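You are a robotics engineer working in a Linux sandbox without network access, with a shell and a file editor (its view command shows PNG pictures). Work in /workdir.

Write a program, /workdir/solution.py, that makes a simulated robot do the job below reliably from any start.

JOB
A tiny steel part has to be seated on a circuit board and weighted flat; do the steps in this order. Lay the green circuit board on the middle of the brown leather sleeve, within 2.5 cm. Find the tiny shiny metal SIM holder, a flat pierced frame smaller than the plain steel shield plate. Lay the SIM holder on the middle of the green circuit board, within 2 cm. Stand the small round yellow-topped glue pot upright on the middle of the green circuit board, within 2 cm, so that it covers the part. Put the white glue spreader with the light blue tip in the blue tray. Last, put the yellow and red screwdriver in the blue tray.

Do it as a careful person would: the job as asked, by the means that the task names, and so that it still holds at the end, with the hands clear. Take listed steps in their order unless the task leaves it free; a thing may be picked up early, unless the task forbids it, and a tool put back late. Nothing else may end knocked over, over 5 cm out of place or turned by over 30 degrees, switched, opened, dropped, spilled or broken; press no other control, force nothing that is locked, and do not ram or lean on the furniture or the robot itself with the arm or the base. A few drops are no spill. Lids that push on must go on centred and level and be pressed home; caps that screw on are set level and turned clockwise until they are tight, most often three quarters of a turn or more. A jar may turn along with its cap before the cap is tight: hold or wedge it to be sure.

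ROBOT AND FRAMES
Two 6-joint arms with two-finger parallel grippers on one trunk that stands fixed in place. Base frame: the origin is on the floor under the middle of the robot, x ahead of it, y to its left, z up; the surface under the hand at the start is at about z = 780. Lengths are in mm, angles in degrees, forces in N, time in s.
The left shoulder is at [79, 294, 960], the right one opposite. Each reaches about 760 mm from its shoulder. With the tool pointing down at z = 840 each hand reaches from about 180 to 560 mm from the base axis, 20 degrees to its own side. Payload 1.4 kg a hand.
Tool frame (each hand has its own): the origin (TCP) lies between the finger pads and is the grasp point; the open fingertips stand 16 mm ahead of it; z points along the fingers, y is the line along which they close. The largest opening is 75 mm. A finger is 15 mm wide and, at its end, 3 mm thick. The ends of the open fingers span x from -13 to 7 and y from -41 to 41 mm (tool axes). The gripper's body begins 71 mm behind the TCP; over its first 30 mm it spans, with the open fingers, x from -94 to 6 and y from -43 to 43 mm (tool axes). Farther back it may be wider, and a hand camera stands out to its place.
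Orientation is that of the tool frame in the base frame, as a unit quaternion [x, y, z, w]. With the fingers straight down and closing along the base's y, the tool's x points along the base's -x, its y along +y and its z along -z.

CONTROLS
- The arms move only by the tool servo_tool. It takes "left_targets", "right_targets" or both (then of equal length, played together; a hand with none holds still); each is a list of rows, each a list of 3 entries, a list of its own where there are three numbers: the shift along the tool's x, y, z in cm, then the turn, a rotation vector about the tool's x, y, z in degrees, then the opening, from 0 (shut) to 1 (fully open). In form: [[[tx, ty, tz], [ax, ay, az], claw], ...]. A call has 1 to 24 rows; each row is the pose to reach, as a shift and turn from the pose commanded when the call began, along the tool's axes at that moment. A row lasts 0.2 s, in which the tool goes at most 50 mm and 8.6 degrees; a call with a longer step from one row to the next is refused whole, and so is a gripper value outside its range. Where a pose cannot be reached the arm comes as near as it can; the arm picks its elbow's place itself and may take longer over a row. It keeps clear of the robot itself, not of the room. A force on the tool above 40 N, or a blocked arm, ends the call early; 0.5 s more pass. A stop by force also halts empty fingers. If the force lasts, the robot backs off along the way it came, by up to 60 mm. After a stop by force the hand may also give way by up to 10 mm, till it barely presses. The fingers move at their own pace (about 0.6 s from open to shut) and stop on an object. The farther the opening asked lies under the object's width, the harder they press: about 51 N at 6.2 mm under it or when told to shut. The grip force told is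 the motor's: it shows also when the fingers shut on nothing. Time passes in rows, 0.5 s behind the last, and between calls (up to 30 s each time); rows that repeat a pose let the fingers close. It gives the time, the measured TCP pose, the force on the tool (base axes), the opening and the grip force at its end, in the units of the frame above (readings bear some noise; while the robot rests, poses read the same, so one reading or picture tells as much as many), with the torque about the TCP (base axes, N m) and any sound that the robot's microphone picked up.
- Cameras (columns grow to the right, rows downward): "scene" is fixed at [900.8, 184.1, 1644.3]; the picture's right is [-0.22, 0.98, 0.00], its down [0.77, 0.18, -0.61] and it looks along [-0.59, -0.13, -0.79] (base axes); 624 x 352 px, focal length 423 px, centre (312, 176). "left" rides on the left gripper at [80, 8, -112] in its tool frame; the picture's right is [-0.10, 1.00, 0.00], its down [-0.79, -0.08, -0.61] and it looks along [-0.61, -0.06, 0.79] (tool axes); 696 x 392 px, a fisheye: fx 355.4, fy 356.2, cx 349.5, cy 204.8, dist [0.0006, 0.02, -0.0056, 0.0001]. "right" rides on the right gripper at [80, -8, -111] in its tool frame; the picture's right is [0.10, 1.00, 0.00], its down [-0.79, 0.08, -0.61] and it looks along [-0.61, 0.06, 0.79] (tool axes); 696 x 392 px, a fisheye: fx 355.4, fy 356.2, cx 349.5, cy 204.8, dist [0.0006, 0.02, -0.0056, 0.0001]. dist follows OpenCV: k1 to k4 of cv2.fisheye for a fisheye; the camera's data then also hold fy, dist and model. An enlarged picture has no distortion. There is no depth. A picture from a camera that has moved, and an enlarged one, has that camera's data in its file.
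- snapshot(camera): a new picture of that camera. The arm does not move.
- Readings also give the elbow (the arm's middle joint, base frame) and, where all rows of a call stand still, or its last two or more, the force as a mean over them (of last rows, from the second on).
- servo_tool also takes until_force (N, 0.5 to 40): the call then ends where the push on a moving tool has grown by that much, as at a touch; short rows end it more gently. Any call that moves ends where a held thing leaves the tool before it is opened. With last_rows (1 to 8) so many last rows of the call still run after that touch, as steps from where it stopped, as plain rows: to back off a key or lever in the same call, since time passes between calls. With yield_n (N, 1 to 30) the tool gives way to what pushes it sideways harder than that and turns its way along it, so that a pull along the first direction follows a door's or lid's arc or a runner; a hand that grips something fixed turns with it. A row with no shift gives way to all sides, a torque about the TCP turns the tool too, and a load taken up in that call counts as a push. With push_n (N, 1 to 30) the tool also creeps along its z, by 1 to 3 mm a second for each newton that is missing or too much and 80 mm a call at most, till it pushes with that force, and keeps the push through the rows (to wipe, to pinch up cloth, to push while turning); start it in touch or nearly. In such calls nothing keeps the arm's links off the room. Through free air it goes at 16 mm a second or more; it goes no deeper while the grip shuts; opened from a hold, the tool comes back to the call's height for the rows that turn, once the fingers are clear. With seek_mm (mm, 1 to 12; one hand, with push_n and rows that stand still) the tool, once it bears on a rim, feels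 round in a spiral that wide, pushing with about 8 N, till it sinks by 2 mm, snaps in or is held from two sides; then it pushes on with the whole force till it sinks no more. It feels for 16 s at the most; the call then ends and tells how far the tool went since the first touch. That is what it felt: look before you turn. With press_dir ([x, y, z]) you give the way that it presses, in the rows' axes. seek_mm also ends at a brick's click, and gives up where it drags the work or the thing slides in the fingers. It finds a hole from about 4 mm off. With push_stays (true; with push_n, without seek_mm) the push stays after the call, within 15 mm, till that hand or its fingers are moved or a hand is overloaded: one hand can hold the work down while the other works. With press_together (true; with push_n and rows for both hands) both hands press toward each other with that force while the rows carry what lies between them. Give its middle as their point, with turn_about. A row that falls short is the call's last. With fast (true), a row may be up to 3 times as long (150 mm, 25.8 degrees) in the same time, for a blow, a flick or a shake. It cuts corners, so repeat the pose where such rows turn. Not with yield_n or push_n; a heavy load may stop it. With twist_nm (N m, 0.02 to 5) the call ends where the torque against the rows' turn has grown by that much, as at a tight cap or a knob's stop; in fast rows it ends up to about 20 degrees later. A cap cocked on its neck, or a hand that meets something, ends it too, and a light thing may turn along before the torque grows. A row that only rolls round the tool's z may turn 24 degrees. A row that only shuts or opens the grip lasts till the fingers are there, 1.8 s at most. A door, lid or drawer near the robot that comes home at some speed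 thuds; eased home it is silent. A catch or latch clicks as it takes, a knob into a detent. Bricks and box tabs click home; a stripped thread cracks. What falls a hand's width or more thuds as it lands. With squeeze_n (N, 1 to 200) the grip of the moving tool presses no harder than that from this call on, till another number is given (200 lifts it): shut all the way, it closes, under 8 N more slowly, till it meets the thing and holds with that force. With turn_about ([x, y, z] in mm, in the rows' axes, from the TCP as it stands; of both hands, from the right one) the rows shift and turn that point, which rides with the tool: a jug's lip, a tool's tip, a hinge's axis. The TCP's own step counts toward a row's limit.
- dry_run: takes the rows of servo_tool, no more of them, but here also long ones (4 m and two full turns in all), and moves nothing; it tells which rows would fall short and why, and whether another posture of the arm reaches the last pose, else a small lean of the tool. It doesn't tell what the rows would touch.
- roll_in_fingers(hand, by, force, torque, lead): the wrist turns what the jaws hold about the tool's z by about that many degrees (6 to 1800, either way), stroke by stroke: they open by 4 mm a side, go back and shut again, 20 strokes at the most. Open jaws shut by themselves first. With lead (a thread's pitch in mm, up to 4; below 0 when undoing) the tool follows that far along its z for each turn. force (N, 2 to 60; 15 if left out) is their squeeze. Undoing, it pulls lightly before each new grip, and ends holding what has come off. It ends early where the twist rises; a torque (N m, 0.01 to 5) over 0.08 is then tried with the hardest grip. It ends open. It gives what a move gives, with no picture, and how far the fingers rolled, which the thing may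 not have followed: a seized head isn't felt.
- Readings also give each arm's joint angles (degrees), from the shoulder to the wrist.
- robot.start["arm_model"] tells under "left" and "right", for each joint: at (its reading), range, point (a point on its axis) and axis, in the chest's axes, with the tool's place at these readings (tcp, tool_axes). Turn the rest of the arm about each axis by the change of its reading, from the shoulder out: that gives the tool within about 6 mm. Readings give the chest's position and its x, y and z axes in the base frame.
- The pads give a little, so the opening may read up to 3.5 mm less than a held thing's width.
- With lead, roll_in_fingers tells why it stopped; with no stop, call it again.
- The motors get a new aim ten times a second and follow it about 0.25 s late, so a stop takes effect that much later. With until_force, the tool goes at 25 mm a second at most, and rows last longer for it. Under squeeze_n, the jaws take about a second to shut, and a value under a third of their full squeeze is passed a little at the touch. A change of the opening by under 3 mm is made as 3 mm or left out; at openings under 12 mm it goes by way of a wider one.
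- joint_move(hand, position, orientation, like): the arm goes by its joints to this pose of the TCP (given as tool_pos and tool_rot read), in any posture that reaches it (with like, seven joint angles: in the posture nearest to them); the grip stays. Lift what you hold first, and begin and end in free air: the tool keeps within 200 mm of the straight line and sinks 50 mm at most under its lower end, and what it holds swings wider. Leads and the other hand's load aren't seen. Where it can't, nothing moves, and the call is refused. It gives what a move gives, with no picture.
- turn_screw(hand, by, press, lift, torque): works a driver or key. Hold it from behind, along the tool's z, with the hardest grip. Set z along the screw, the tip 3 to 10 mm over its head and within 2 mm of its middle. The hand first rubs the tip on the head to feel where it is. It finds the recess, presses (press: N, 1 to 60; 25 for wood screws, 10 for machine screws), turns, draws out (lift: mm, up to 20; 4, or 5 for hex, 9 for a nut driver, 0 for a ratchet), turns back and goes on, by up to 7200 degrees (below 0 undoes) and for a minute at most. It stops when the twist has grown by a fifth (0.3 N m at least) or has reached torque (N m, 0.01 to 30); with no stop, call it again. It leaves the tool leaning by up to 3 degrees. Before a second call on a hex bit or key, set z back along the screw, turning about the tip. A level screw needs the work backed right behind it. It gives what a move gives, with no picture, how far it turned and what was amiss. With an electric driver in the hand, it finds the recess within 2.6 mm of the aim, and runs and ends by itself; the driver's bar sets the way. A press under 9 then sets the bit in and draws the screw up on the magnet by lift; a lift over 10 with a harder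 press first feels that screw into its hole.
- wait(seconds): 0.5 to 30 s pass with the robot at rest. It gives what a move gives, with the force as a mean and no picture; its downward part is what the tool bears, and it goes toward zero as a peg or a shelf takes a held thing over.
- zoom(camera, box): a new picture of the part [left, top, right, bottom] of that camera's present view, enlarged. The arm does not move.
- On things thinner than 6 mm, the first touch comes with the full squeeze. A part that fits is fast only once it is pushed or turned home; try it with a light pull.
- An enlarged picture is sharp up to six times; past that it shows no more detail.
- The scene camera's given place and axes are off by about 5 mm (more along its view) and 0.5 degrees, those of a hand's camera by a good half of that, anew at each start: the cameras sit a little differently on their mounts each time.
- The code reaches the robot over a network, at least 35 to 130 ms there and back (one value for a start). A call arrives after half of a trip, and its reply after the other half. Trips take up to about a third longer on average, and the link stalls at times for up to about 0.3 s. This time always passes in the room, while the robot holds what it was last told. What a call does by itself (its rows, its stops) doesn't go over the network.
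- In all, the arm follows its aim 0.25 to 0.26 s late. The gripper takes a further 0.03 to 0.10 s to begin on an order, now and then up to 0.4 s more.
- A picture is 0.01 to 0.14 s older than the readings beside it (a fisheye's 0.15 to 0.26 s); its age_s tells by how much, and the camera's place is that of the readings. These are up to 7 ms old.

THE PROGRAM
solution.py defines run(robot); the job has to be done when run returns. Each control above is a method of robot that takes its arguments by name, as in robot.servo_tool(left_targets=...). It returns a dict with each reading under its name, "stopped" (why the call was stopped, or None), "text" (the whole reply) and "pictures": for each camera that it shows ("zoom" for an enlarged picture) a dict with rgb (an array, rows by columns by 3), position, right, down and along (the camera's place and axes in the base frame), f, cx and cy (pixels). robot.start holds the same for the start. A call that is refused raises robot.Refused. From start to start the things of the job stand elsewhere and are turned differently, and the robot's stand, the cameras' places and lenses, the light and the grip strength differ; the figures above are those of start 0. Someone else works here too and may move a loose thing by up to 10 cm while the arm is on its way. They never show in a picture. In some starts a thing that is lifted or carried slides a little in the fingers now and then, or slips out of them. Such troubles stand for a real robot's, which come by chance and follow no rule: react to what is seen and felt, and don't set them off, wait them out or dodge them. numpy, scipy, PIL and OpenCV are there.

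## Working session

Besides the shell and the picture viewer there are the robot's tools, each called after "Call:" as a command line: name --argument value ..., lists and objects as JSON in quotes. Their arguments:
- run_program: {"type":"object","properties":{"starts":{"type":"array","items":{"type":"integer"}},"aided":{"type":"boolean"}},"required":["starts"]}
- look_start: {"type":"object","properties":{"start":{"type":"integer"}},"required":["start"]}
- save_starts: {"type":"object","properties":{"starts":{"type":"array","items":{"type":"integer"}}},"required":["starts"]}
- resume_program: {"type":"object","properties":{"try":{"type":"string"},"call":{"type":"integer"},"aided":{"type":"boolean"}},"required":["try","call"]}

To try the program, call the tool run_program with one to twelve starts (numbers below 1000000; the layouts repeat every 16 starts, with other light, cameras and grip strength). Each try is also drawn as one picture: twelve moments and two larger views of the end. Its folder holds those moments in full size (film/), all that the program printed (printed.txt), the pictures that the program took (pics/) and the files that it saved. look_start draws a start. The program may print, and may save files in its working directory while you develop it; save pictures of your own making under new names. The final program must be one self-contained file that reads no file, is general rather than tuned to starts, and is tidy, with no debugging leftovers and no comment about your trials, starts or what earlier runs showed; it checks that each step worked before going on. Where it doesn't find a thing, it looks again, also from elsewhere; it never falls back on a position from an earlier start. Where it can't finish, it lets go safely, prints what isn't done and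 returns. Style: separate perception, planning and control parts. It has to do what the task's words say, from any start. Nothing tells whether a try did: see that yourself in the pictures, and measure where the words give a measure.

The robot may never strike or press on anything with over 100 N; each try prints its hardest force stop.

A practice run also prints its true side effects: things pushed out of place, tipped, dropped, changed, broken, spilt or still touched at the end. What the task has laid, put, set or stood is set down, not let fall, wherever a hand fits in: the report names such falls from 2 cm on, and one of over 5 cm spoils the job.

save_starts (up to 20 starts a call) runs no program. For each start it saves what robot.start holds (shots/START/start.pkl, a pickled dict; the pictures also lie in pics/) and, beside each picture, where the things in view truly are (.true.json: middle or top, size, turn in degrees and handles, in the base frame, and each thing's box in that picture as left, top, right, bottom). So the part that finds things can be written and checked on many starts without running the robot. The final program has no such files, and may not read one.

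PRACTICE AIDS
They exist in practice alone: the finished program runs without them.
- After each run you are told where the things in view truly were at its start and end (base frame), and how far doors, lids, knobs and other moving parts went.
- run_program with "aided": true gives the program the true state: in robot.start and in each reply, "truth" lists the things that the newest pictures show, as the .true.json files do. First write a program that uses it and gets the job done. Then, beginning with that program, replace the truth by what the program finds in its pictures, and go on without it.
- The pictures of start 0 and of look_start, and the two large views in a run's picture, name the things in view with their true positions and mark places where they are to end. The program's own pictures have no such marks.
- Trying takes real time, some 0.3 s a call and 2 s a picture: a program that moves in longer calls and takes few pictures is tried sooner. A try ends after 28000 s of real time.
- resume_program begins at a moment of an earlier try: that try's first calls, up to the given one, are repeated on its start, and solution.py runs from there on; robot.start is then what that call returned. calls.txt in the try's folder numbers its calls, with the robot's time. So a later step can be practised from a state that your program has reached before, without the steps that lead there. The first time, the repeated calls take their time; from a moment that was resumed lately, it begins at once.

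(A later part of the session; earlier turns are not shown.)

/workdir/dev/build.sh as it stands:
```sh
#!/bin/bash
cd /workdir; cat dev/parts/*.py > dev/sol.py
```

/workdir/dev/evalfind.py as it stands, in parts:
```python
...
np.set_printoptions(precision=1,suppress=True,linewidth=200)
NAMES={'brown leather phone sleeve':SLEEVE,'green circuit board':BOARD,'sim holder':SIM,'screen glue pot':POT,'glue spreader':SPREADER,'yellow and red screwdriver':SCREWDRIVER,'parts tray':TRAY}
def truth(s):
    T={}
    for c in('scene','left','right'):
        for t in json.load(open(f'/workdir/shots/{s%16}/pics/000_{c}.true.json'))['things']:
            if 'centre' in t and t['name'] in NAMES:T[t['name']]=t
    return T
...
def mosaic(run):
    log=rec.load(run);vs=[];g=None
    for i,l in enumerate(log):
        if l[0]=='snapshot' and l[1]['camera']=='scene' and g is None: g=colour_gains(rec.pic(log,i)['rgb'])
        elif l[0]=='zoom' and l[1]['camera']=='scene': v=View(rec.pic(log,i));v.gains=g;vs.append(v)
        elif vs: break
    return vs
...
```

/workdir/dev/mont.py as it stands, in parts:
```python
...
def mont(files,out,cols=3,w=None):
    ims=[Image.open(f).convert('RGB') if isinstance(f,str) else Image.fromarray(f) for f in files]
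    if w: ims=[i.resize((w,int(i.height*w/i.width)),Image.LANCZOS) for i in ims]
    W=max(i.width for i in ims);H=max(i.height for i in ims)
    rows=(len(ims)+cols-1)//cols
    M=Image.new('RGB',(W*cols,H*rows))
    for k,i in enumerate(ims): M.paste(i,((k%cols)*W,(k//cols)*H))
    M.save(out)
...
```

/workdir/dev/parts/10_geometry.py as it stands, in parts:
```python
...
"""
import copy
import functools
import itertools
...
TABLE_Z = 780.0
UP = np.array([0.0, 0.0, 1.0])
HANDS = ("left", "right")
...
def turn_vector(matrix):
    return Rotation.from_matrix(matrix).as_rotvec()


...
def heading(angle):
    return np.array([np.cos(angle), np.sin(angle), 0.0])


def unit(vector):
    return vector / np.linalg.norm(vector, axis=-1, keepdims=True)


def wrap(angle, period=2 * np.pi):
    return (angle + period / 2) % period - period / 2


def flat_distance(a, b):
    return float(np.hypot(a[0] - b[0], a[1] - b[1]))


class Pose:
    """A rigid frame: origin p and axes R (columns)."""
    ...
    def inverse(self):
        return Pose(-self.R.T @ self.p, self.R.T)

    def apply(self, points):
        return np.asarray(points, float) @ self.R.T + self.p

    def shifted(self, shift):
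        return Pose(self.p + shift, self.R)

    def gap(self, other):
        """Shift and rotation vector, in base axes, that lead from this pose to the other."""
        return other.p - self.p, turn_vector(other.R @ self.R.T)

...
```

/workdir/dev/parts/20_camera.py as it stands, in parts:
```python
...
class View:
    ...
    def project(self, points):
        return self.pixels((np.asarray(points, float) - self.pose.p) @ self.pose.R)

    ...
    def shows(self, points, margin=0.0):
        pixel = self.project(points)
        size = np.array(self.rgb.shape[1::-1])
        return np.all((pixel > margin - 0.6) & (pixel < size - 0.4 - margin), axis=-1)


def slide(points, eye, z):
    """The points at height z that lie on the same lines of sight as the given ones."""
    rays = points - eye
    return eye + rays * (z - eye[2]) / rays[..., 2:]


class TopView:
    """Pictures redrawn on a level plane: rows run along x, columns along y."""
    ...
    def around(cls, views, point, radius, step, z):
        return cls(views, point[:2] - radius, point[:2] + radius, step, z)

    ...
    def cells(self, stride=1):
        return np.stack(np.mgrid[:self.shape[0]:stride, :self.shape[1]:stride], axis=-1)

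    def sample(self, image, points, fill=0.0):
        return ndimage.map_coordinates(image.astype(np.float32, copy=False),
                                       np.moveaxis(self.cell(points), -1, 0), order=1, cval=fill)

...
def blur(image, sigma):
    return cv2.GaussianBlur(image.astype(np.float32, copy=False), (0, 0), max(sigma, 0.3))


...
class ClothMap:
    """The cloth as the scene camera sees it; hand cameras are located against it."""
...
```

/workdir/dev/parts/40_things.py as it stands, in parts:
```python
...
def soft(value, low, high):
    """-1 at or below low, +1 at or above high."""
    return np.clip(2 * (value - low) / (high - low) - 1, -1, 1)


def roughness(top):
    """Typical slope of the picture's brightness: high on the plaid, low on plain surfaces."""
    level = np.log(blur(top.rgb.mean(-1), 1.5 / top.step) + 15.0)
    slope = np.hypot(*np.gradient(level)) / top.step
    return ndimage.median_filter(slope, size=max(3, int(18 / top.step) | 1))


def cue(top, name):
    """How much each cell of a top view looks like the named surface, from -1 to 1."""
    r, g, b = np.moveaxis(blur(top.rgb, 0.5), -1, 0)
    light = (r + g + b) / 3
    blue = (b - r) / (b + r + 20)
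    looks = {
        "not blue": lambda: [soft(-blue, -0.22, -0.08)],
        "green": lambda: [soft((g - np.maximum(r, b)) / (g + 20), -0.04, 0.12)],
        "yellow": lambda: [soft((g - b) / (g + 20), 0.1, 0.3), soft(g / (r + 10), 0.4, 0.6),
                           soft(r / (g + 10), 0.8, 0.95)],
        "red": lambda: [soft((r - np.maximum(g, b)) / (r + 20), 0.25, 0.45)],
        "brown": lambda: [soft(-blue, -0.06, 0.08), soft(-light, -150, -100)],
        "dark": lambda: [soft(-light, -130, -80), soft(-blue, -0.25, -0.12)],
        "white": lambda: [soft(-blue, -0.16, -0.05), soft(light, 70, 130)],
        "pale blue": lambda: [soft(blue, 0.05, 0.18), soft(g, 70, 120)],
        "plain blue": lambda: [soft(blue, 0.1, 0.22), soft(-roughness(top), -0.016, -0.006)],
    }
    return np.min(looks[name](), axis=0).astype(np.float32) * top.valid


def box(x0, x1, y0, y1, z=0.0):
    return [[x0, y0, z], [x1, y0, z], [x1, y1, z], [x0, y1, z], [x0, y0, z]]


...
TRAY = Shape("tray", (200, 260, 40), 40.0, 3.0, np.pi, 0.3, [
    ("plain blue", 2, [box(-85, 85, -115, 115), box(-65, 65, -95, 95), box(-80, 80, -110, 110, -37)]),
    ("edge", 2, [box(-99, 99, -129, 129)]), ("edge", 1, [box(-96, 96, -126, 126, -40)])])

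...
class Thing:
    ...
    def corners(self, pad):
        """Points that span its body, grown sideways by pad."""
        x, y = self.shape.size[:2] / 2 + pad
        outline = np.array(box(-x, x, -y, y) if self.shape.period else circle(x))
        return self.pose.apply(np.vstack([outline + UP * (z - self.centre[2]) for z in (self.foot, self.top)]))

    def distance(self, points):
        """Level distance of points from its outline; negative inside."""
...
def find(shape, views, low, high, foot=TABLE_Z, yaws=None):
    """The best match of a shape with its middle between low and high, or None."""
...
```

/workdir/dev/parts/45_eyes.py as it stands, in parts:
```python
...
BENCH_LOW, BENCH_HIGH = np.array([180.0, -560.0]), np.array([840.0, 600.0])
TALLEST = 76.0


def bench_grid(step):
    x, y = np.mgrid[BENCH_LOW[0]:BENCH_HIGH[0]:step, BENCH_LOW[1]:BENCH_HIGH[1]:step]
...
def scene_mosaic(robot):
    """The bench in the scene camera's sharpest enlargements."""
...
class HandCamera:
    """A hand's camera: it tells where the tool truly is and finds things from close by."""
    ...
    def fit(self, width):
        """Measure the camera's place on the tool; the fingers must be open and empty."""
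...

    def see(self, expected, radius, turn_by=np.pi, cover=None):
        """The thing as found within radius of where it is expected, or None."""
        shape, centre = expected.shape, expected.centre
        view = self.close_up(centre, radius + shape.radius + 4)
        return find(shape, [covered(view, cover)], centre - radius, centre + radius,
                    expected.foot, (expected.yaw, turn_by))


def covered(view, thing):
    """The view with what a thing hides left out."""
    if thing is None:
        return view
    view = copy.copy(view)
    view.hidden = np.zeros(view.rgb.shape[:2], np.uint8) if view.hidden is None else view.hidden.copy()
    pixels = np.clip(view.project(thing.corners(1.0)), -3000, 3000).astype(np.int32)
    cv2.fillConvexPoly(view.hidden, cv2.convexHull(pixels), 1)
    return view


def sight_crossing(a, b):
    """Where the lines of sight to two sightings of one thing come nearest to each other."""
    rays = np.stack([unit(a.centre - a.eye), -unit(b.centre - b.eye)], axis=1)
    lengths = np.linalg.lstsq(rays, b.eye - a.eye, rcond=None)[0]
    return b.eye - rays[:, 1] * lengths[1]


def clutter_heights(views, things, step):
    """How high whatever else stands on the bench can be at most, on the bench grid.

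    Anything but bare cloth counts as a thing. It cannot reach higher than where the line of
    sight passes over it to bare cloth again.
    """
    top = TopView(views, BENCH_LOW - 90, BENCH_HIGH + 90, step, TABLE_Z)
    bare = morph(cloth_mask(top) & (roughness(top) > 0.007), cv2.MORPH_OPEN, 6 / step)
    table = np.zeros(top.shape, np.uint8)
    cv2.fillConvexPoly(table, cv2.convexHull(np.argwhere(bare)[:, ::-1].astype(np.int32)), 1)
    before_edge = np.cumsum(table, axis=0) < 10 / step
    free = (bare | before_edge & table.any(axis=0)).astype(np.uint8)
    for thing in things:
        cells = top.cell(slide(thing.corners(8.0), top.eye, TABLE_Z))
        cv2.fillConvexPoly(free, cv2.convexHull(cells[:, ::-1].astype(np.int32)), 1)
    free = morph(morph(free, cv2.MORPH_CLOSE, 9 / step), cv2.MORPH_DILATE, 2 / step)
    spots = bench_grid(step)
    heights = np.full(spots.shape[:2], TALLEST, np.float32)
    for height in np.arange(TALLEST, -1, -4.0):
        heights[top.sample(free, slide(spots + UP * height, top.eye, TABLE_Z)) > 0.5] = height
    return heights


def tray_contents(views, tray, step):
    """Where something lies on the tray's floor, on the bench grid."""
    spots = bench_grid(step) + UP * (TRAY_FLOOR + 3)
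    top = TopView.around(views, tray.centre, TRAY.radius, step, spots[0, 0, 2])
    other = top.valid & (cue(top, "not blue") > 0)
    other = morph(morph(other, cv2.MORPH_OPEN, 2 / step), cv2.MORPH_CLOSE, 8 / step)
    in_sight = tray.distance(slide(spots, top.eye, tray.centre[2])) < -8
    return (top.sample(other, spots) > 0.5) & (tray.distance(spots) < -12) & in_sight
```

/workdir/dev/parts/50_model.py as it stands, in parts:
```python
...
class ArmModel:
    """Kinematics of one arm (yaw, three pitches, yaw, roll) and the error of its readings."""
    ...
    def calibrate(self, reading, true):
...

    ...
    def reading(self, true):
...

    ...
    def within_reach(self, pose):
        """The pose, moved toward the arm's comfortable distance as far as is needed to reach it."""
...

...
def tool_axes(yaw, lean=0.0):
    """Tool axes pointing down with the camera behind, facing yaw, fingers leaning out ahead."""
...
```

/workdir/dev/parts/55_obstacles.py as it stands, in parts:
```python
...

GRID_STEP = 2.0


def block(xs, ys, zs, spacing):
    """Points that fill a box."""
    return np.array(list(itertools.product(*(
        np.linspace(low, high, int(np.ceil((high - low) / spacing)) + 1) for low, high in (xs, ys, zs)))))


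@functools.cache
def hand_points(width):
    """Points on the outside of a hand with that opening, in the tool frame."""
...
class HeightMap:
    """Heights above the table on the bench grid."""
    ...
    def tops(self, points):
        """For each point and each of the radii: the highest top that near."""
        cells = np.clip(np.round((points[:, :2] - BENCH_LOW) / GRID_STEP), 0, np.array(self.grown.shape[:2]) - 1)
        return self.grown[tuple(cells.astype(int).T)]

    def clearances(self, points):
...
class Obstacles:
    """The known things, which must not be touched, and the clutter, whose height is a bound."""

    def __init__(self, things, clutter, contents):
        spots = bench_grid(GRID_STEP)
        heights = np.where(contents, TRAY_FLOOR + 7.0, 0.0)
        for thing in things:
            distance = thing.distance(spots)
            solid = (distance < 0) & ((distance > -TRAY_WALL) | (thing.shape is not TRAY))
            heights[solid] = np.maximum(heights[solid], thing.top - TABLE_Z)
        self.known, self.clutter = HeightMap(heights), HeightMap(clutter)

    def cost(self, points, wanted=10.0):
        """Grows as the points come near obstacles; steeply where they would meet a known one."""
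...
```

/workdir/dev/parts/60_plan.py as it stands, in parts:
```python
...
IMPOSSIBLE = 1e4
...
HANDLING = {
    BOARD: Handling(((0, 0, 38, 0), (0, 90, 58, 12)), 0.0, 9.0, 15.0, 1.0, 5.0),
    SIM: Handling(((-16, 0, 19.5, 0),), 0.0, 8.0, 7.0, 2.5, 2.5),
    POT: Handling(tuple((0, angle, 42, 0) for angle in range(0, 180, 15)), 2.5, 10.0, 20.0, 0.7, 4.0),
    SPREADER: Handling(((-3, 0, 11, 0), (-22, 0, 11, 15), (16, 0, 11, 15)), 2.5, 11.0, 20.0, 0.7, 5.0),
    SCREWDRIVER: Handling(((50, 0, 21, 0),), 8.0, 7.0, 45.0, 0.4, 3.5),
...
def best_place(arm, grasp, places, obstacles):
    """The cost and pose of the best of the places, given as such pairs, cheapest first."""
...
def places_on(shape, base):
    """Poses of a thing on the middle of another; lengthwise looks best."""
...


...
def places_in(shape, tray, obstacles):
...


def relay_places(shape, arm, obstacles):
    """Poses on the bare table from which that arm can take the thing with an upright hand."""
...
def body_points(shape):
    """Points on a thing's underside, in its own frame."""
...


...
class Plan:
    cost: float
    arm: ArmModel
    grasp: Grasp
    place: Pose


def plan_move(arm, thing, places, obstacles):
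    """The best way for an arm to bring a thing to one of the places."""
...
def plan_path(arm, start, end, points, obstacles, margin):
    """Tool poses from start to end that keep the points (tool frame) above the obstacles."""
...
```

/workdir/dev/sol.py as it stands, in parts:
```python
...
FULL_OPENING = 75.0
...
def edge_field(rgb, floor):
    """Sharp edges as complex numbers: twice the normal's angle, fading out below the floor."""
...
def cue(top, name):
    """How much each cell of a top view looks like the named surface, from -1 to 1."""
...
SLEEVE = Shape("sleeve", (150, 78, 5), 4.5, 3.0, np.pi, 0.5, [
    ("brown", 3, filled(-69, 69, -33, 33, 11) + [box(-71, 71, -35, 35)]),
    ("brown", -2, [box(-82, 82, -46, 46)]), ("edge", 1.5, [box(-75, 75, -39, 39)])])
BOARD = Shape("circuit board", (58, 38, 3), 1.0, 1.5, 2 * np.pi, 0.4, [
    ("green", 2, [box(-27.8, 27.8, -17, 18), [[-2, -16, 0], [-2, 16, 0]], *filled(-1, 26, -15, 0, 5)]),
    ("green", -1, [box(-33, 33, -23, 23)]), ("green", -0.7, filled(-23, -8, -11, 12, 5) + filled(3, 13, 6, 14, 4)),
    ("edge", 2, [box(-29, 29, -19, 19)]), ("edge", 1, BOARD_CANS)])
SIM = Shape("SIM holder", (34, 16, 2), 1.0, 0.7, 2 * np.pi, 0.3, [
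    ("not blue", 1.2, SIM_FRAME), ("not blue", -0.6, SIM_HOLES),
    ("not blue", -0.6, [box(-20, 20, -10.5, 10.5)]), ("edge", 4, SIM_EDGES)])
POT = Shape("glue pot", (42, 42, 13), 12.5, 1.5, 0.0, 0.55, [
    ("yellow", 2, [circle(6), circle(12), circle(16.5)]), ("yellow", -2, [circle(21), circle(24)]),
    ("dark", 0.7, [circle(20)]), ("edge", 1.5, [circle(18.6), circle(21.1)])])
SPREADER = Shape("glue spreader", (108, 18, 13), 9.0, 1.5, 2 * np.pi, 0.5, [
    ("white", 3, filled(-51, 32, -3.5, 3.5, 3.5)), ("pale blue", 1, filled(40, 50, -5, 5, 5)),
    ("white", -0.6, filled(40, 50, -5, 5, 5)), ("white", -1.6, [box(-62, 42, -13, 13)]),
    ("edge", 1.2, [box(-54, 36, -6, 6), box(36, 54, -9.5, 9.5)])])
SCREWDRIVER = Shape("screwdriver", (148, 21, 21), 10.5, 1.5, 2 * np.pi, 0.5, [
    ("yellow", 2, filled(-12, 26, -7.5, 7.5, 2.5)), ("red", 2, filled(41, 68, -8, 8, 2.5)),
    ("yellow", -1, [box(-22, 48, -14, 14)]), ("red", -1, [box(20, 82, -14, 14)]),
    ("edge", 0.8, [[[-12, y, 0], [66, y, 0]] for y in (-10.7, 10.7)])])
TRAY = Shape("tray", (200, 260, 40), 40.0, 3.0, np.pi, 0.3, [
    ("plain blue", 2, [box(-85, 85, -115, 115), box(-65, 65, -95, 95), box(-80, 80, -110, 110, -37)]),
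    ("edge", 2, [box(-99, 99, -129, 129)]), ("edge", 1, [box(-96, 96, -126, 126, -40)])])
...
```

```bash
cd /workdir; cat > dev/parts/47_bench.py <<'E'


# ======================================================================================
# Perception: what is where
# ======================================================================================

GRID_STEP = 2.0
SHAPES = (TRAY, SLEEVE, BOARD, SIM, POT, SPREADER, SCREWDRIVER)


class Bench:
    """The latest sighting of each thing of the job, and maps of the rest."""

    def __init__(self, robot):
        self.robot = robot
        self.things = {}
        self.mistaken = []
        self.views = self.cloth = self.clutter = self.contents = None

    def survey(self, wanted):
        """Look with the scene camera. Gives the wanted shapes that it does not show."""
        first = self.views is None
        self.views = scene_mosaic(self.robot)
        self.cloth = ClothMap(self.views)
        missing = []
        for shape in SHAPES:
            thing = self._near_last(shape) if shape in self.things else None
            if thing is None and (first or shape in wanted):
                thing = self.search(shape, self.views, BENCH_LOW, BENCH_HIGH)
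            if thing is not None:
                self.things[shape] = thing
            elif shape in wanted:
                missing.append(shape)
        self.clutter = clutter_heights(self.views, self.things.values(), GRID_STEP)
        self.contents = np.zeros(self.clutter.shape, bool)
        if TRAY in self.things:
            self.contents = tray_contents(self.views, self.things[TRAY], GRID_STEP)
        return missing

    def search(self, shape, views, low, high):
        """The thing anywhere in a part of the bench, but not where a closer look ruled it out."""
        for wrong in self.mistaken:
            if wrong.shape is shape:
                views = [covered(view, [wrong]) for view in views]
        thing = find(shape, views, low, high)
        return thing and self.rested(thing)

    def _near_last(self, shape):
        last = self.things[shape]
        views = [view for view in self.views if view.shows(last.centre, -400)]
        views = [covered(view, self.lying_on(last)) for view in views]
        return find(shape, views, last.centre - 20, last.centre + 20, last.foot, (last.yaw, 0.5)) if views else None

    def lying_on(self, base):
        return [thing for thing in self.things.values()
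                if thing.foot > base.foot + 1 and base.distance(thing.centre) < 0]

    def rested(self, thing):
        """A sighting moved along its line of sight onto whatever known thing lies beneath."""
        foot = TABLE_Z
        for shape in SHAPES[:SHAPES.index(thing.shape)]:
            base = self.things.get(shape)
            if base and base.distance(thing.centre) < 0:
                foot = max(foot, base.foot + TRAY_FLOOR if shape is TRAY else base.top)
        return replace(thing, centre=slide(thing.centre, thing.eye, foot + thing.shape.level))

    def others(self, shape):
        return [thing for thing in self.things.values() if thing.shape is not shape]
E
cat > dev/parts/70_hand.py <<'E'


# ======================================================================================
# Control: one hand
# ======================================================================================

class Setback(Exception):
    """Something went wrong that another attempt may put right."""


class Hand:
    """Moves an arm by true tool poses, correcting for its soft joints by readings and pictures."""

    MAX_ROWS = 24
    ROW_TURN = np.radians(7.0)

    def __init__(self, robot, name):
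        self.robot, self.name = robot, name
        self.arm = ArmModel(robot.start, name)
        self._note(robot.start)
        self.command = self.reading
        self.claw = 1.0
        self.camera = HandCamera(robot, name, self.reading)
        self.located = self.parked = False

    @property
    def pose(self):
        return self.arm.true(self.reading)

    def _note(self, reply):
        rotation = Rotation.from_quat(reply[f"{self.name}_tool_rot"])
        self.reading = Pose(reply[f"{self.name}_tool_pos"], rotation.as_matrix())
        self.width = reply[f"{self.name}_grip_width"]

    def _play(self, commands, **options):
        self.parked = False
        for first in range(0, len(commands), self.MAX_ROWS):
            batch = commands[first:first + self.MAX_ROWS]
            steps = [self.command.inverse() @ command for command in batch]
            rows = [[(step.p / 10).tolist(), np.degrees(turn_vector(step.R)).tolist(), self.claw] for step in steps]
            try:
                reply = self.robot.servo_tool(**{f"{self.name}_targets": rows}, **options)
            except self.robot.Refused as refusal:
                raise Setback(f"a move was refused: {refusal}") from refusal
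            self._note(reply)
            self.command = self.reading if reply["stopped"] else batch[-1]
            if reply["stopped"]:
                raise Setback(reply["stopped"])

    def _follow(self, commands, pace):
        """Go along a line of commanded poses, easing in and out, at most pace mm a row."""
        gaps = [a.gap(b) for a, b in itertools.pairwise(commands)]
        efforts = [max(np.linalg.norm(shift) / pace, np.linalg.norm(rotation) / self.ROW_TURN, 1e-6)
                   for shift, rotation in gaps]
        marks = np.concatenate([[0], np.cumsum(efforts)])
        speeds = np.ones(int(np.ceil(marks[-1])) + (marks[-1] > 2))
        speeds[[0, -1]] = 0.5
        rows = []
        for mark in np.cumsum(speeds) / speeds.sum() * marks[-1]:
            k = min(np.searchsorted(marks, mark), len(gaps)) - 1
            share = (mark - marks[k]) / efforts[k]
            rows.append(commands[k].moved(share * gaps[k][0], share * gaps[k][1]))
        self._play(rows + rows[-1:])

    def nudge(self, shift, rotation=np.zeros(3), pace=8.0):
        self._follow([self.command, self.command.moved(shift, rotation)], pace)

    def travel(self, goal, obstacles, load=None):
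        """Go to a pose in free air, over all obstacles. load: points of what is held (tool frame)."""
        points = hand_points(FULL_OPENING) if load is None else np.vstack([hand_points(FULL_OPENING), load])
        path = plan_path(self.arm, self.arm.true(self.command), goal, points, obstacles, 25.0)
        self._follow([self.arm.reading(pose) for pose in path], 32.0 if load is None else 20.0)

    def park(self, obstacles=None):
        """Go out of the scene camera's way."""
        if self.parked:
            return
        side = np.sign(self.arm.base[1])
        rest = Pose(self.arm.base * [1, 1, 0] + [160, 120 * side, TABLE_Z + 200], tool_axes(0.5 * side))
        self.claw = 1.0
        if obstacles is not None:
            self.travel(self.arm.true(rest), obstacles)
        try:
            self._note(self.robot.joint_move(hand=self.name, position=rest.p.tolist(),
                                             orientation=Rotation.from_matrix(rest.R).as_quat().tolist()))
            self.command = rest
        except self.robot.Refused:
            self._follow([self.command, rest], 32.0)
        self.parked = True

    def settle(self, goal, tolerance=1.5):
        """Push the command on until the tool is at the goal; it may stay a little above it."""
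        for _ in range(6):
            shift, rotation = self.pose.gap(goal)
            if np.hypot(*shift[:2]) < tolerance and -2 * tolerance < shift[2] < tolerance \
                    and np.linalg.norm(rotation) < 0.012 * tolerance:
                return
            self.nudge(0.9 * shift, 0.9 * rotation)
            if np.linalg.norm(self.command.p - self.reading.p) > 35:
                raise Setback("the hand does not follow its command")

    def lower(self, goal, press):
        """Sink to the goal and on, until the tool has stayed put for press mm of command."""
        stalled = 0.0
        while True:
            shift, rotation = self.pose.gap(goal)
            height = -shift[2]
            if stalled >= press + 2.5 * max(height - 1.5, 0):
                return
            if stalled > 24 or height < -20:
                raise Setback("the hand does not come down where it should")
            steer = 0.7 * (height > 1.5 and stalled < 5)
            step = np.clip(0.5 * height, 2.0, 10.0)
            self.nudge(np.append(steer * shift[:2], -step), steer * rotation)
            sunk = height - (self.pose.p[2] - goal.p[2])
            stalled = stalled + step - sunk if sunk < 0.45 * step else 0.0

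    def withdraw(self, direction, distance):
        """Back away until the tool has truly gone that far."""
        start = self.pose
        for gone in (3.0, 10.0, distance):
            goal = self.arm.within_reach(start.shifted(direction * gone))
            for _ in range(8):
                shift, rotation = self.pose.gap(goal)
                if shift @ direction < 0.25 * gone:
                    break
                self.nudge(0.8 * shift + 2 * direction, 0.5 * rotation, 4.0 + gone / 4)

    def open(self, width):
        self.claw = float(np.clip(width / FULL_OPENING, 0, 1))
        self._grip()

    def shut(self, squeeze):
        self.claw = 0.0
        self._grip(squeeze_n=squeeze)

    def _grip(self, **options):
        for _ in range(6):
            before = self.width
            self._play([self.command] * 3, **options)
            if abs(self.width - before) < 0.4 or abs(self.width - self.claw * FULL_OPENING) < 1:
                return

    def look(self, cloth):
        """Take a picture and learn from it how far the readings are off."""
        if not self.camera.mount_fitted and self.width > 25 and self.claw > 0:
            self.camera.fit(self.width)
        true = self.camera.look(cloth, self.pose, self.width, not self.located)
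        if true is None and self.located:
            true = self.camera.look(cloth, self.pose, self.width, True)
        if true is not None:
            self.arm.calibrate(self.reading, true)
            self.located = True
        return true is not None
E
cat > dev/parts/80_job.py <<'E'


# ======================================================================================
# Control: the job
# ======================================================================================

@dataclass(frozen=True)
class Step:
    """Bring a thing onto the middle of a base, to within `within` mm, or into the tray."""
    shape: Shape
    base: Shape
    within: float
    words: str


STEPS = (
    Step(BOARD, SLEEVE, 12.0, "lay the circuit board on the sleeve"),
    Step(SIM, BOARD, 8.0, "lay the SIM holder on the circuit board"),
    Step(POT, BOARD, 11.0, "stand the glue pot on the SIM holder"),
    Step(SPREADER, TRAY, 0.0, "put the glue spreader in the tray"),
    Step(SCREWDRIVER, TRAY, 0.0, "put the screwdriver in the tray"))
ATTEMPTS = 8
RELAY_COST = 70.0


class Job:
    def __init__(self, robot):
        self.bench = Bench(robot)
        self.things = self.bench.things
        self.hands = {name: Hand(robot, name) for name in HANDS}
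        self.holding = None

    # ---- steps

    def do(self, step):
        """Work at a step until it is seen to be done."""
        for _ in range(ATTEMPTS):
            try:
                self.survey((step.shape, step.base))
                if self.achieved(step):
                    return True
                hand, plan = self.approach(step)
                self.pick(hand, step.shape, plan.grasp)
                self.deliver(hand, step, plan)
                if self.achieved(step):
                    return True
            except Setback as setback:
                print(f"{step.words}: {setback}")
                self.let_go()
        return False

    def achieved(self, step):
        thing, base = self.things[step.shape], self.things[step.base]
        if step.base is TRAY:
            return base.distance(thing.corners(0)).max() < 0
        return flat_distance(thing.centre, base.centre) < step.within

    def obstacles(self, but=None):
        return Obstacles(self.bench.others(but), self.bench.clutter, self.bench.contents)

    def places(self, step, obstacles):
        base = self.things[step.base]
        if step.base is TRAY:
            return places_in(step.shape, base, obstacles)
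        return places_on(step.shape, self.things[SIM] if step.shape is POT else base)

    # ---- looking

    def park(self, but=None):
        obstacles = None if self.bench.clutter is None else self.obstacles()
        for hand in self.hands.values():
            if hand is not but:
                hand.park(obstacles)
                if not hand.camera.mount_fitted:
                    hand.camera.fit(hand.width)

    def survey(self, wanted):
        self.park()
        for shape in self.bench.survey(wanted):
            self.hunt(shape)

    def nearest_hand(self, point):
        return min(self.hands.values(), key=lambda hand: flat_distance(hand.arm.base, point))

    def view_from_near(self, point):
        hand = self.nearest_hand(point)
        self.park(but=hand)
        hand.travel(viewpoint(hand.arm, point), self.obstacles())
        return hand, hand.look(self.bench.cloth)

    def hunt(self, shape):
        """Search with the hands' cameras: first where the thing last was, then everywhere."""
        last = self.things.pop(shape, None)
        for point in [last.centre] * (last is not None) + search_points() if last else search_points():
            hand, _ = self.view_from_near(point)
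            thing = self.bench.search(shape, [hand.camera.view], point - 150, point + 150)
            thing = thing and hand.camera.see(thing, 12.0)
            if thing:
                self.things[shape] = thing
                return
        raise Setback(f"the {shape.name} is nowhere to be seen")

    def triangulate(self, shape):
        """Measure the height of a thing that may lie on top of others."""
        first = self.things[shape]
        hand, _ = self.view_from_near(first.centre)
        thing = replace(first, centre=slide(first.centre, first.eye, TABLE_Z + shape.level + 10))
        for radius in (110.0, 10.0):
            seen = hand.camera.see(thing, radius)
            if seen is None:
                raise Setback(f"the {shape.name} is not where it was")
            thing = replace(seen, centre=sight_crossing(first, seen))
        if np.linalg.norm(thing.centre - slide(first.centre, first.eye, thing.centre[2])) > 8 \
                or not -6 < thing.foot - TABLE_Z < TALLEST:
            raise Setback(f"the {shape.name} has been moved")
        self.things[shape] = thing

    def sight(self, hand, shape, cover=()):
        """Find a thing anew in the hand's latest picture. Gives how far it has moved."""
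        last = self.things[shape]
        cover = [*cover, *self.bench.lying_on(last)]
        seen = hand.camera.see(last, 16.0, 0.4, cover)
        if seen and shape.round:
            ray = unit(seen.centre - seen.eye)
            seen = replace(seen, centre=seen.eye + ray * (ray @ (last.centre - seen.eye)))
        elif seen is None and not shape.round:
            seen = hand.camera.see(last, 115.0, np.pi, cover)
            seen = seen and self.bench.rested(seen)
        if seen is None:
            raise Setback(f"the {shape.name} is not where it was")
        self.things[shape] = seen
        turned = abs(wrap(seen.yaw - last.yaw, shape.period)) if shape.period else 0.0
        return np.linalg.norm(seen.centre - last.centre) + 40 * turned

    # ---- picking

    def plan(self, step, favourite):
        """The best plan of either arm; by way of the table if one arm alone does badly."""
        thing, obstacles = self.things[step.shape], self.obstacles(but=step.shape)
        arms = [hand.arm for hand in self.hands.values()]
        places = self.places(step, obstacles)
        plans = [plan_move(arm, thing, places, obstacles) for arm in arms]
        if min(plan.cost for plan in plans) > RELAY_COST:
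            finisher = self.nearest_hand(self.things[step.base].centre).arm
            stops = [(cost + RELAY_COST, pose) for cost, pose in relay_places(step.shape, finisher, obstacles)
                     if flat_distance(pose.p, thing.centre) > 40]
            plans += [replace(plan_move(arm, thing, stops, obstacles), relay=True) for arm in arms]
        best = min(plans, key=lambda plan: plan.cost - 15 * (plan.arm is favourite))
        if best.cost >= IMPOSSIBLE:
            raise Setback(f"the {step.shape.name} is out of reach")
        return best

    def approach(self, step):
        """Bring a hand above the thing, with a plan that fits what it sees from there."""
        shape, hand = step.shape, None
        if shape.round:
            self.triangulate(shape)
        for _ in range(4):
            plan = self.plan(step, hand and hand.arm)
            pose = self.things[shape].pose
            vantage = plan.arm.within_reach((pose @ plan.grasp.hold).shifted(32 * (plan.grasp.approach(pose) + UP)))
            if hand and hand.arm is plan.arm:
                shift, rotation = hand.pose.gap(vantage)
                if np.linalg.norm(shift) < 40 and np.linalg.norm(rotation) < 0.35:
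                    return hand, plan
            hand = self.hands[plan.arm.name]
            self.park(but=hand)
            hand.travel(vantage, self.obstacles())
            hand.look(self.bench.cloth)
            self.sight(hand, shape)
        raise Setback(f"the {shape.name} does not stay put")

    def pick(self, hand, shape, grasp):
        way = HANDLING[shape]

        def goal(back=0.0):
            pose = self.things[shape].pose
            return hand.arm.within_reach((pose @ grasp.hold).shifted(back * grasp.approach(pose)))

        def check():
            hand.look(self.bench.cloth)
            if self.sight(hand, shape) > 18:
                raise Setback(f"the {shape.name} has been moved")

        hand.open(grasp.opening)
        hand.settle(goal(20 + 0.5 * shape.size[2]), 2.5)
        for _ in range(3):
            check()
            hand.settle(goal(6 + shape.size[2] * (not shape.round)))
            if way.tip_gap:
                hand.settle(goal())
            else:
                hand.lower(goal(), 3.5)
            check()
            miss = goal().inverse().apply(hand.pose.p)
            if abs(miss[0]) < way.tolerance and abs(miss[1]) < way.slack - 2.5 and abs(miss[2]) < 3.5:
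                break
            hand.withdraw(grasp.approach(self.things[shape].pose), 12.0)
        thing = self.things[shape]
        hand.shut(way.squeeze)
        held = hand.pose.inverse() @ thing.pose
        grasp.hold = Pose(held.p * [1, 0, 1], grasp.hold.R.T).inverse()
        self.holding = (hand, thing, grasp)
        self.check_hold()
        hand.withdraw(UP, 22.0)
        self.check_hold()

    def check_hold(self):
        hand, thing, grasp = self.holding
        if not -5.0 < hand.width - grasp.width < 3.5:
            raise Setback(f"the {thing.shape.name} is not held: the fingers are {hand.width:.0f} mm apart")

    # ---- placing

    def carry(self, place, obstacles, shift):
        hand, thing, grasp = self.holding
        load = grasp.hold.inverse().apply(body_points(thing.shape))
        hand.travel(hand.arm.within_reach((place @ grasp.hold).shifted(shift)), obstacles, load)
        self.check_hold()

    def held(self):
        """The held thing where the grasp puts it."""
        hand, thing, grasp = self.holding
        return thing.at(hand.pose @ grasp.hold.inverse())

    def choose_place(self, places, obstacles, near=None):
        hand, _, grasp = self.holding
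        if near is not None:
            places = sorted(((cost + 0.1 * np.linalg.norm(near.gap(pose)[0]) + 10 * np.linalg.norm(
                near.R[:, 0] - pose.R[:, 0]), pose) for cost, pose in places), key=lambda pair: pair[0])
        _, place = best_place(hand.arm, grasp, places, obstacles)
        if place is None:
            raise Setback("the place is out of reach")
        return place

    def deliver(self, hand, step, plan):
        place, obstacles = plan.place, self.obstacles(but=step.shape)
        del self.things[step.shape]
        for _ in range(0 if plan.relay else 4):
            ahead = -unit((place @ plan.grasp.hold).R[:, 0] * [1, 1, 0])
            self.carry(place, obstacles, UP * 62 if step.base is TRAY else UP * 30 + ahead * 25)
            hand.look(self.bench.cloth)
            moved = self.sight_base(hand, step)
            obstacles = self.obstacles()
            place = self.choose_place(self.places(step, obstacles), obstacles, place)
            if moved < 25:
                break
        self.set_down(place, obstacles)
        hand.look(self.bench.cloth)
        self.sight(hand, step.shape)
        if step.base is not TRAY and not plan.relay:
            self.sight_base(hand, step)

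    def sight_base(self, hand, step):
        """Find the base anew; what lies on it is taken to have moved with it."""
        before = self.things[step.base]
        riders = self.bench.lying_on(before)
        moved = self.sight(hand, step.base, [self.held()] if self.holding else [])
        if moved > 6:
            for rider in riders:
                self.things[rider.shape] = rider.at(self.things[step.base].pose @ before.pose.inverse() @ rider.pose)
        return moved

    def set_down(self, place, obstacles):
        hand, thing, grasp = self.holding
        if flat_distance(self.held().centre, place.p) > 45:
            self.carry(place, obstacles, UP * 30)
        hand.settle((place @ grasp.hold).shifted(UP * max(self.held().centre[2] - place.p[2] - 12, 16)), 3.0)
        hand.settle((place @ grasp.hold).shifted(UP * 12), 2.0)
        self.check_hold()
        hand.look(self.bench.cloth)
        expected = self.held()
        seen = hand.camera.see(expected, 12.0, 0.3)
        if seen and not thing.shape.round:
            turned = wrap(seen.yaw - expected.yaw) * bool(thing.shape.period)
            grasp.hold = (hand.pose @ grasp.hold.inverse()).moved(
                seen.centre - expected.centre, UP * turned).inverse() @ hand.pose
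        hand.lower(place @ grasp.hold, 3.0)
        self.release()

    def release(self):
        hand, thing, grasp = self.holding
        self.things[thing.shape] = self.bench.rested(replace(self.held(), eye=self.held().centre + UP * 1e6))
        self.holding = None
        hand.open(min(hand.width + 14, FULL_OPENING))
        hand.withdraw(unit(UP - hand.pose.R[:, 1] * hand.pose.R[2, 1]), 50.0)

    def let_go(self):
        """After a setback: set down what is still held, open the fingers and lift the hands."""
        if self.holding:
            hand, thing, grasp = self.holding
            self.things.pop(thing.shape, None)
            try:
                self.check_hold()
                if flat_distance(self.held().centre, thing.centre) > 15:
                    obstacles = self.obstacles()
                    self.set_down(self.choose_place(relay_places(thing.shape, hand.arm, obstacles), obstacles,
                                                    hand.pose @ grasp.hold.inverse()), obstacles)
                else:
                    hand.lower(thing.pose @ grasp.hold, 3.0)
            except Setback:
                pass
            self.things.setdefault(thing.shape, thing)
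            self.holding = None
        for hand in self.hands.values():
            if not hand.parked:
                with contextlib.suppress(Setback):
                    hand.open(max(hand.width + 14, 30))
                    hand.withdraw(unit(UP - hand.pose.R[:, 1] * hand.pose.R[2, 1]), 30.0)


def run(robot):
    job = Job(robot)
    undone = list(STEPS)
    while undone and job.do(undone[0]):
        print(f"done: {undone.pop(0).words}")
    with contextlib.suppress(Setback):
        job.park()
    for step in undone:
        print(f"not done: {step.words}")
E
python - <<'E'
p='/workdir/dev/parts/55_obstacles.py';s=open(p).read()
s=s.replace("GRID_STEP = 2.0\n\n\n","")
s+='''
    def on_table(self, spots, radius):
        """Whether spots lie that far inside the table's near edge."""
        return self.edge.tops(spots - [radius, 0, 0])[:, 0] > 0
'''
s=s.replace("def __init__(self, things, clutter, contents):","def __init__(self, things, clutter, contents, table):")
s=s.replace("        self.known, self.clutter = HeightMap(heights), HeightMap(clutter)\n","        self.known, self.clutter = HeightMap(heights), HeightMap(clutter)\n        self.table = table\n")
s=s.replace("return self.edge.tops(spots - [radius, 0, 0])[:, 0] > 0","return self.table[bench_cells(spots - [radius, 0, 0])]")
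s=s.replace('''        cells = np.clip(np.round((points[:, :2] - BENCH_LOW) / GRID_STEP), 0, np.array(self.grown.shape[:2]) - 1)
        return self.grown[tuple(cells.astype(int).T)]
''','''        return self.grown[bench_cells(points)]
''')
open(p,'w').write(s)
p='/workdir/dev/parts/45_eyes.py';s=open(p).read()
s=s.replace('''TALLEST = 76.0


def bench_grid(step):''','''GRID_STEP = 2.0
TALLEST = 76.0


def bench_cells(points):
    """Indices of points on the bench grid."""
    inside = np.clip(points[:, :2], BENCH_LOW, BENCH_HIGH - GRID_STEP)
    return tuple(np.round((inside - BENCH_LOW) / GRID_STEP).astype(int).T)


def bench_grid(step=GRID_STEP):''')
s=s.replace("def see(self, expected, radius, turn_by=np.pi, cover=None):","def see(self, expected, radius, turn_by=np.pi, cover=()):")
s=s.replace('''def covered(view, thing):
    """The view with what a thing hides left out."""
    if thing is None:
        return view
''','''def covered(view, things):
    """The view with what those things hide left out."""
''').replace('''    pixels = np.clip(view.project(thing.corners(1.0)), -3000, 3000).astype(np.int32)
    cv2.fillConvexPoly(view.hidden, cv2.convexHull(pixels), 1)
''','''    for thing in things:
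        pixels = np.clip(view.project(thing.corners(1.0)), -30000, 30000).astype(np.int32)
        cv2.fillConvexPoly(view.hidden, cv2.convexHull(pixels), 1)
''')
s=s.replace('''def clutter_heights(views, things, step):
    """How high whatever else stands on the bench can be at most, on the bench grid.
''','''def clutter_heights(views, things):
    """On the bench grid: how high whatever else stands there can be, and where the table is.
''').replace('''    top = TopView(views, BENCH_LOW - 90''','''    step = GRID_STEP
    top = TopView(views, BENCH_LOW - 90''').replace("    spots = bench_grid(step)\n","    spots = bench_grid()\n").replace("    return heights\n","    return heights, top.sample(table, spots) > 0.5\n")
s=s.replace('''def tray_contents(views, tray, step):
    """Where something lies on the tray's floor, on the bench grid."""
    spots = bench_grid(step) +''','''def tray_contents(views, tray):
    """On the bench grid: where something lies on the tray's floor."""
    step = GRID_STEP
    spots = bench_grid() +''')
open(p,'w').write(s)
p='/workdir/dev/parts/47_bench.py';s=open(p).read()
s=s.replace("GRID_STEP = 2.0\n","").replace("self.clutter = clutter_heights(self.views, self.things.values(), GRID_STEP)","self.clutter, self.table = clutter_heights(self.views, self.things.values())").replace("self.things[TRAY], GRID_STEP)","self.things[TRAY])").replace("self.clutter = self.contents = None","self.clutter = self.table = self.contents = None")
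open(p,'w').write(s)
p='/workdir/dev/parts/80_job.py';s=open(p).read()
s=s.replace("self.bench.clutter, self.bench.contents)","self.bench.clutter, self.bench.contents, self.bench.table)")
s=s.replace("for point in [last.centre] * (last is not None) + search_points() if last else search_points():","for point in ([last.centre] if last else []) + search_points():")
open(p,'w').write(s)
p='/workdir/dev/parts/60_plan.py';s=open(p).read()
s=s.replace("    place: Pose\n","    place: Pose\n    relay: bool = False\n").replace("[:30]","[:14]")
s+='''

def viewpoint(arm, point):
    """A tool pose from which the hand's camera overlooks a point and the cloth before it."""
    bearing = arm.bearing(point)
    spot = np.array([*point[:2], TABLE_Z + 115]) - 75 * heading(bearing)
    lean = np.interp(flat_distance(spot, arm.base), (400, 560), (0.0, 0.45))
    return arm.within_reach(Pose(spot, tool_axes(bearing, lean)))


def search_points():
    """Points from whose viewpoints the hands overlook all of the bench that they can reach."""
    ys = (480, 300, 120, -60, -240, -420)
    return [np.array([x, y, TABLE_Z]) for x, row in ((380, ys), (600, ys[::-1])) for y in row]
'''
open(p,'w').write(s)
p='/workdir/dev/parts/10_geometry.py';s=open(p).read()
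s=s.replace('import copy\n','import contextlib\nimport copy\n')
open(p,'w').write(s)
E
dev/build.sh; cat > dev/t7.py <<'E'
import sys;sys.path.insert(0,'/workdir/dev')
from evalfind import *; from mont import mont
ims=[]
for run in sys.argv[1:]:
    vs=mosaic(run);s=int(run.split('start')[-1]);sol.scene_mosaic=lambda r:vs
    b=Bench(None);t0=time.time();b.survey(());t1=time.time();b.survey(());print(run,t1-t0,time.time()-t1,[(t.shape.name[:9],round(t.score,2)) for t in b.things.values()])
    o=Obstacles(b.things.values(),b.clutter,b.contents,b.table)
    top=TopView(vs,BENCH_LOW,BENCH_HIGH,2.,780).rgb
    h=np.dstack([b.clutter*3,np.clip(o.known.grown[...,0]-780,0,60)*4+60*(o.known.grown[...,0]>0),b.table*60])
    ims+=[np.clip(x,0,255).astype(np.uint8)[::-1,::-1] for x in (top,h)]
mont(ims,'/tmp/a.png',2,None)
E
python dev/t7.py runs/007_start0 runs/004_start7 runs/006_start6
```

```text
runs/007_start0 36.84231090545654 2.2927370071411133 [('tray', 0.33), ('sleeve', 0.95), ('circuit b', 0.75), ('SIM holde', 0.81), ('glue pot', 0.94), ('glue spre', 0.91), ('screwdriv', 0.98)]
runs/004_start7 35.25291585922241 2.413742780685425 [('tray', 0.31), ('sleeve', 0.94), ('circuit b', 0.52), ('SIM holde', 0.84), ('glue pot', 0.93), ('glue spre', 0.9), ('screwdriv', 0.97)]
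runs/006_start6 35.686838150024414 1.9879579544067383 [('sleeve', 0.93), ('circuit b', 0.69), ('SIM holde', 0.69), ('glue pot', 0.95), ('glue spre', 0.87), ('screwdriv', 0.96)]
```

View /tmp/a.png

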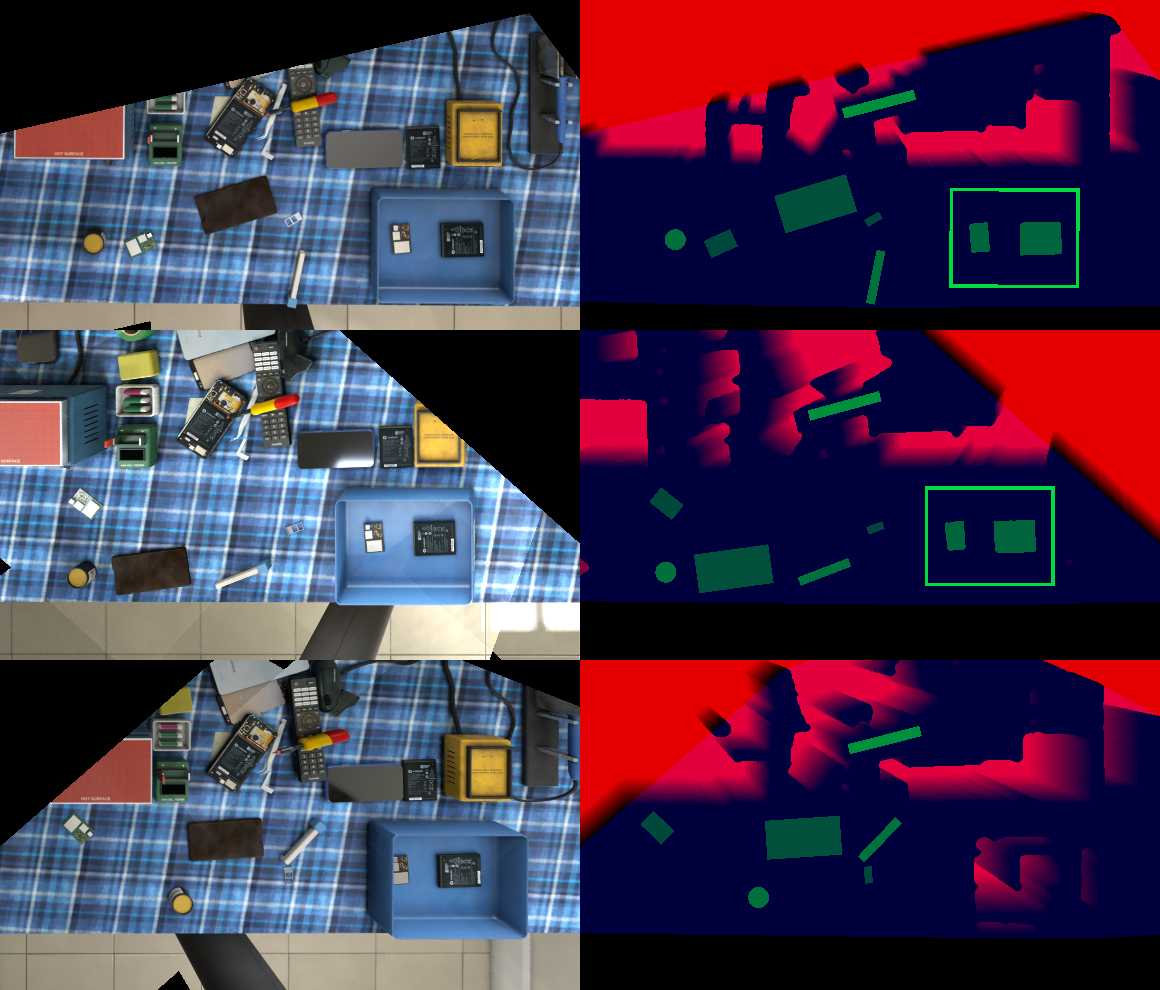

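```bash
cd /workdir; cat > dev/t8.py <<'E'
import sys;sys.path.insert(0,'/workdir/dev')
from evalfind import *; from mont import mont
ims=[]
for run in sys.argv[1:]:
    vs=mosaic(run);s=int(run.split('start')[-1]);c=np.array(truth(s)['parts tray']['centre'])
    top=TopView.around(vs,c,180,1.5,820);r=roughness(top);print(np.percentile(r[90:150,60:180],[10,50,90])*1000,np.percentile(r[60:180,222:],[10,50,90])*1000)
    e=edge_field(top.rgb,.2)
    ims+=[top.rgb,np.dstack([r*8000]*3),np.dstack([cue(top,'plain blue')*127+128]*3),np.dstack([e[...,0].clip(0)*255,-e[...,0].clip(None,0)*255,0*e[...,0]])]
mont([np.clip(x,0,255).astype(np.uint8) for x in ims],'/tmp/a.png',4,None)
E
python dev/t8.py runs/007_start0 runs/004_start7 runs/006_start6
```

```text
[ 2.4 12.2 75.8] [16.9 25.1 37.7]
[ 2.8  8.4 59.5] [22.5 40.3 58.1]
[ 3.3  9.3 57.9] [10.1 15.8 32.3]
```

View /tmp/a.png

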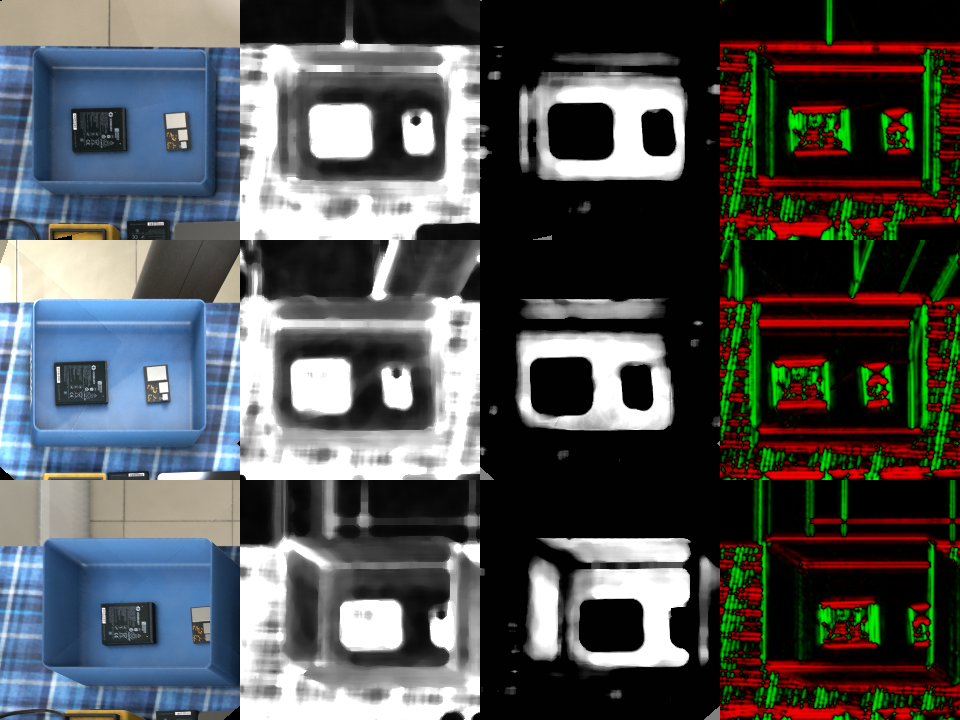

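```bash
cd /workdir; python - <<'E'
p='/workdir/dev/parts/40_things.py';s=open(p).read()
a=s.index('def roughness');b=s.index('def cue')
s=s[:a]+'''def roughness(top):
    """Slope of the brightness in its weaker direction: high on the plaid, low on plain things."""
    level = np.log(blur(top.rgb.mean(-1), 1.0 / top.step) + 15.0)
    along_x, along_y = np.gradient(level, top.step)
    slope = along_x + 1j * along_y
    slope /= np.maximum(np.abs(slope) / 0.04, 1)
    total, real, imaginary = (blur(part, 5.0 / top.step)
                              for part in (np.abs(slope) ** 2, (slope ** 2).real, (slope ** 2).imag))
    return np.sqrt(np.maximum(total - np.hypot(real, imaginary), 0) / 2)


'''+s[b:]
s=s.replace("soft(-roughness(top), -0.016, -0.006)","soft(-roughness(top), -0.010, -0.004)")
s=s.replace('''[box(-85, 85, -115, 115), box(-65, 65, -95, 95), box(-80, 80, -110, 110, -37)]''','''[box(-90, 90, -120, 120), box(-76, 76, -106, 106), box(-62, 62, -92, 92, -20)]''')
s=s.replace('''("edge", 2, [box(-99, 99, -129, 129)]), ("edge", 1, [box(-96, 96, -126, 126, -40)])''','''("edge", 2.5, [box(-99, 99, -129, 129)]), ("edge", 1, [box(-96, 96, -126, 126, -38)])''')
open(p,'w').write(s)
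E
dev/build.sh; python dev/t8.py runs/007_start0 runs/004_start7 runs/006_start6; python dev/evalfind.py tra runs/004* runs/005* runs/006* runs/007* runs/008* 1 2 3 5 8 9 11 12 13 14 15 | paste - - -
```

```text
[ 1.7  5.6 22.4] [ 9.2 12.7 18.4]
[ 1.9  4.2 19.5] [11.1 17.9 22.7]
[ 1.6  3.3 17.7] [ 2.   3.8 17.6]
  10 |tra 0.63/0.00  -8  -2   0	   4 |tra 0.57/0.48  -3 -11   0	   7 |tra 0.61/0.00   7  -3   0
  10 |tra 0.63/0.00  -8  -2   0	   6 |tra 0.47/0.00   5  14  -0	   0 |tra 0.59/0.00  -8   0  -0
  17 |tra 0.46/0.00 -12 -17   0	  23 |tra 0.63/0.00   0  -1   0	   1 |tra 0.55/0.00   9  -2   1
   2 |tra 0.51/0.00  14   8  -0	   3 |tra 0.41/0.00  -5   5  -0	   5 |tra 0.46/0.00   5  -2   0
   8 |tra 0.52/0.00  -6   1   0	   9 |tra 0.44/0.00   3   1   1	  11 |tra 0.49/0.00  -3  -5  -0
  12 |tra 0.47/0.00  16  -2  -0	  13 |tra 0.53/0.00   5  -9   0	  14 |tra 0.33/0.00  14   0   0
  15 |tra 0.45/0.00   3  -2   0		
```

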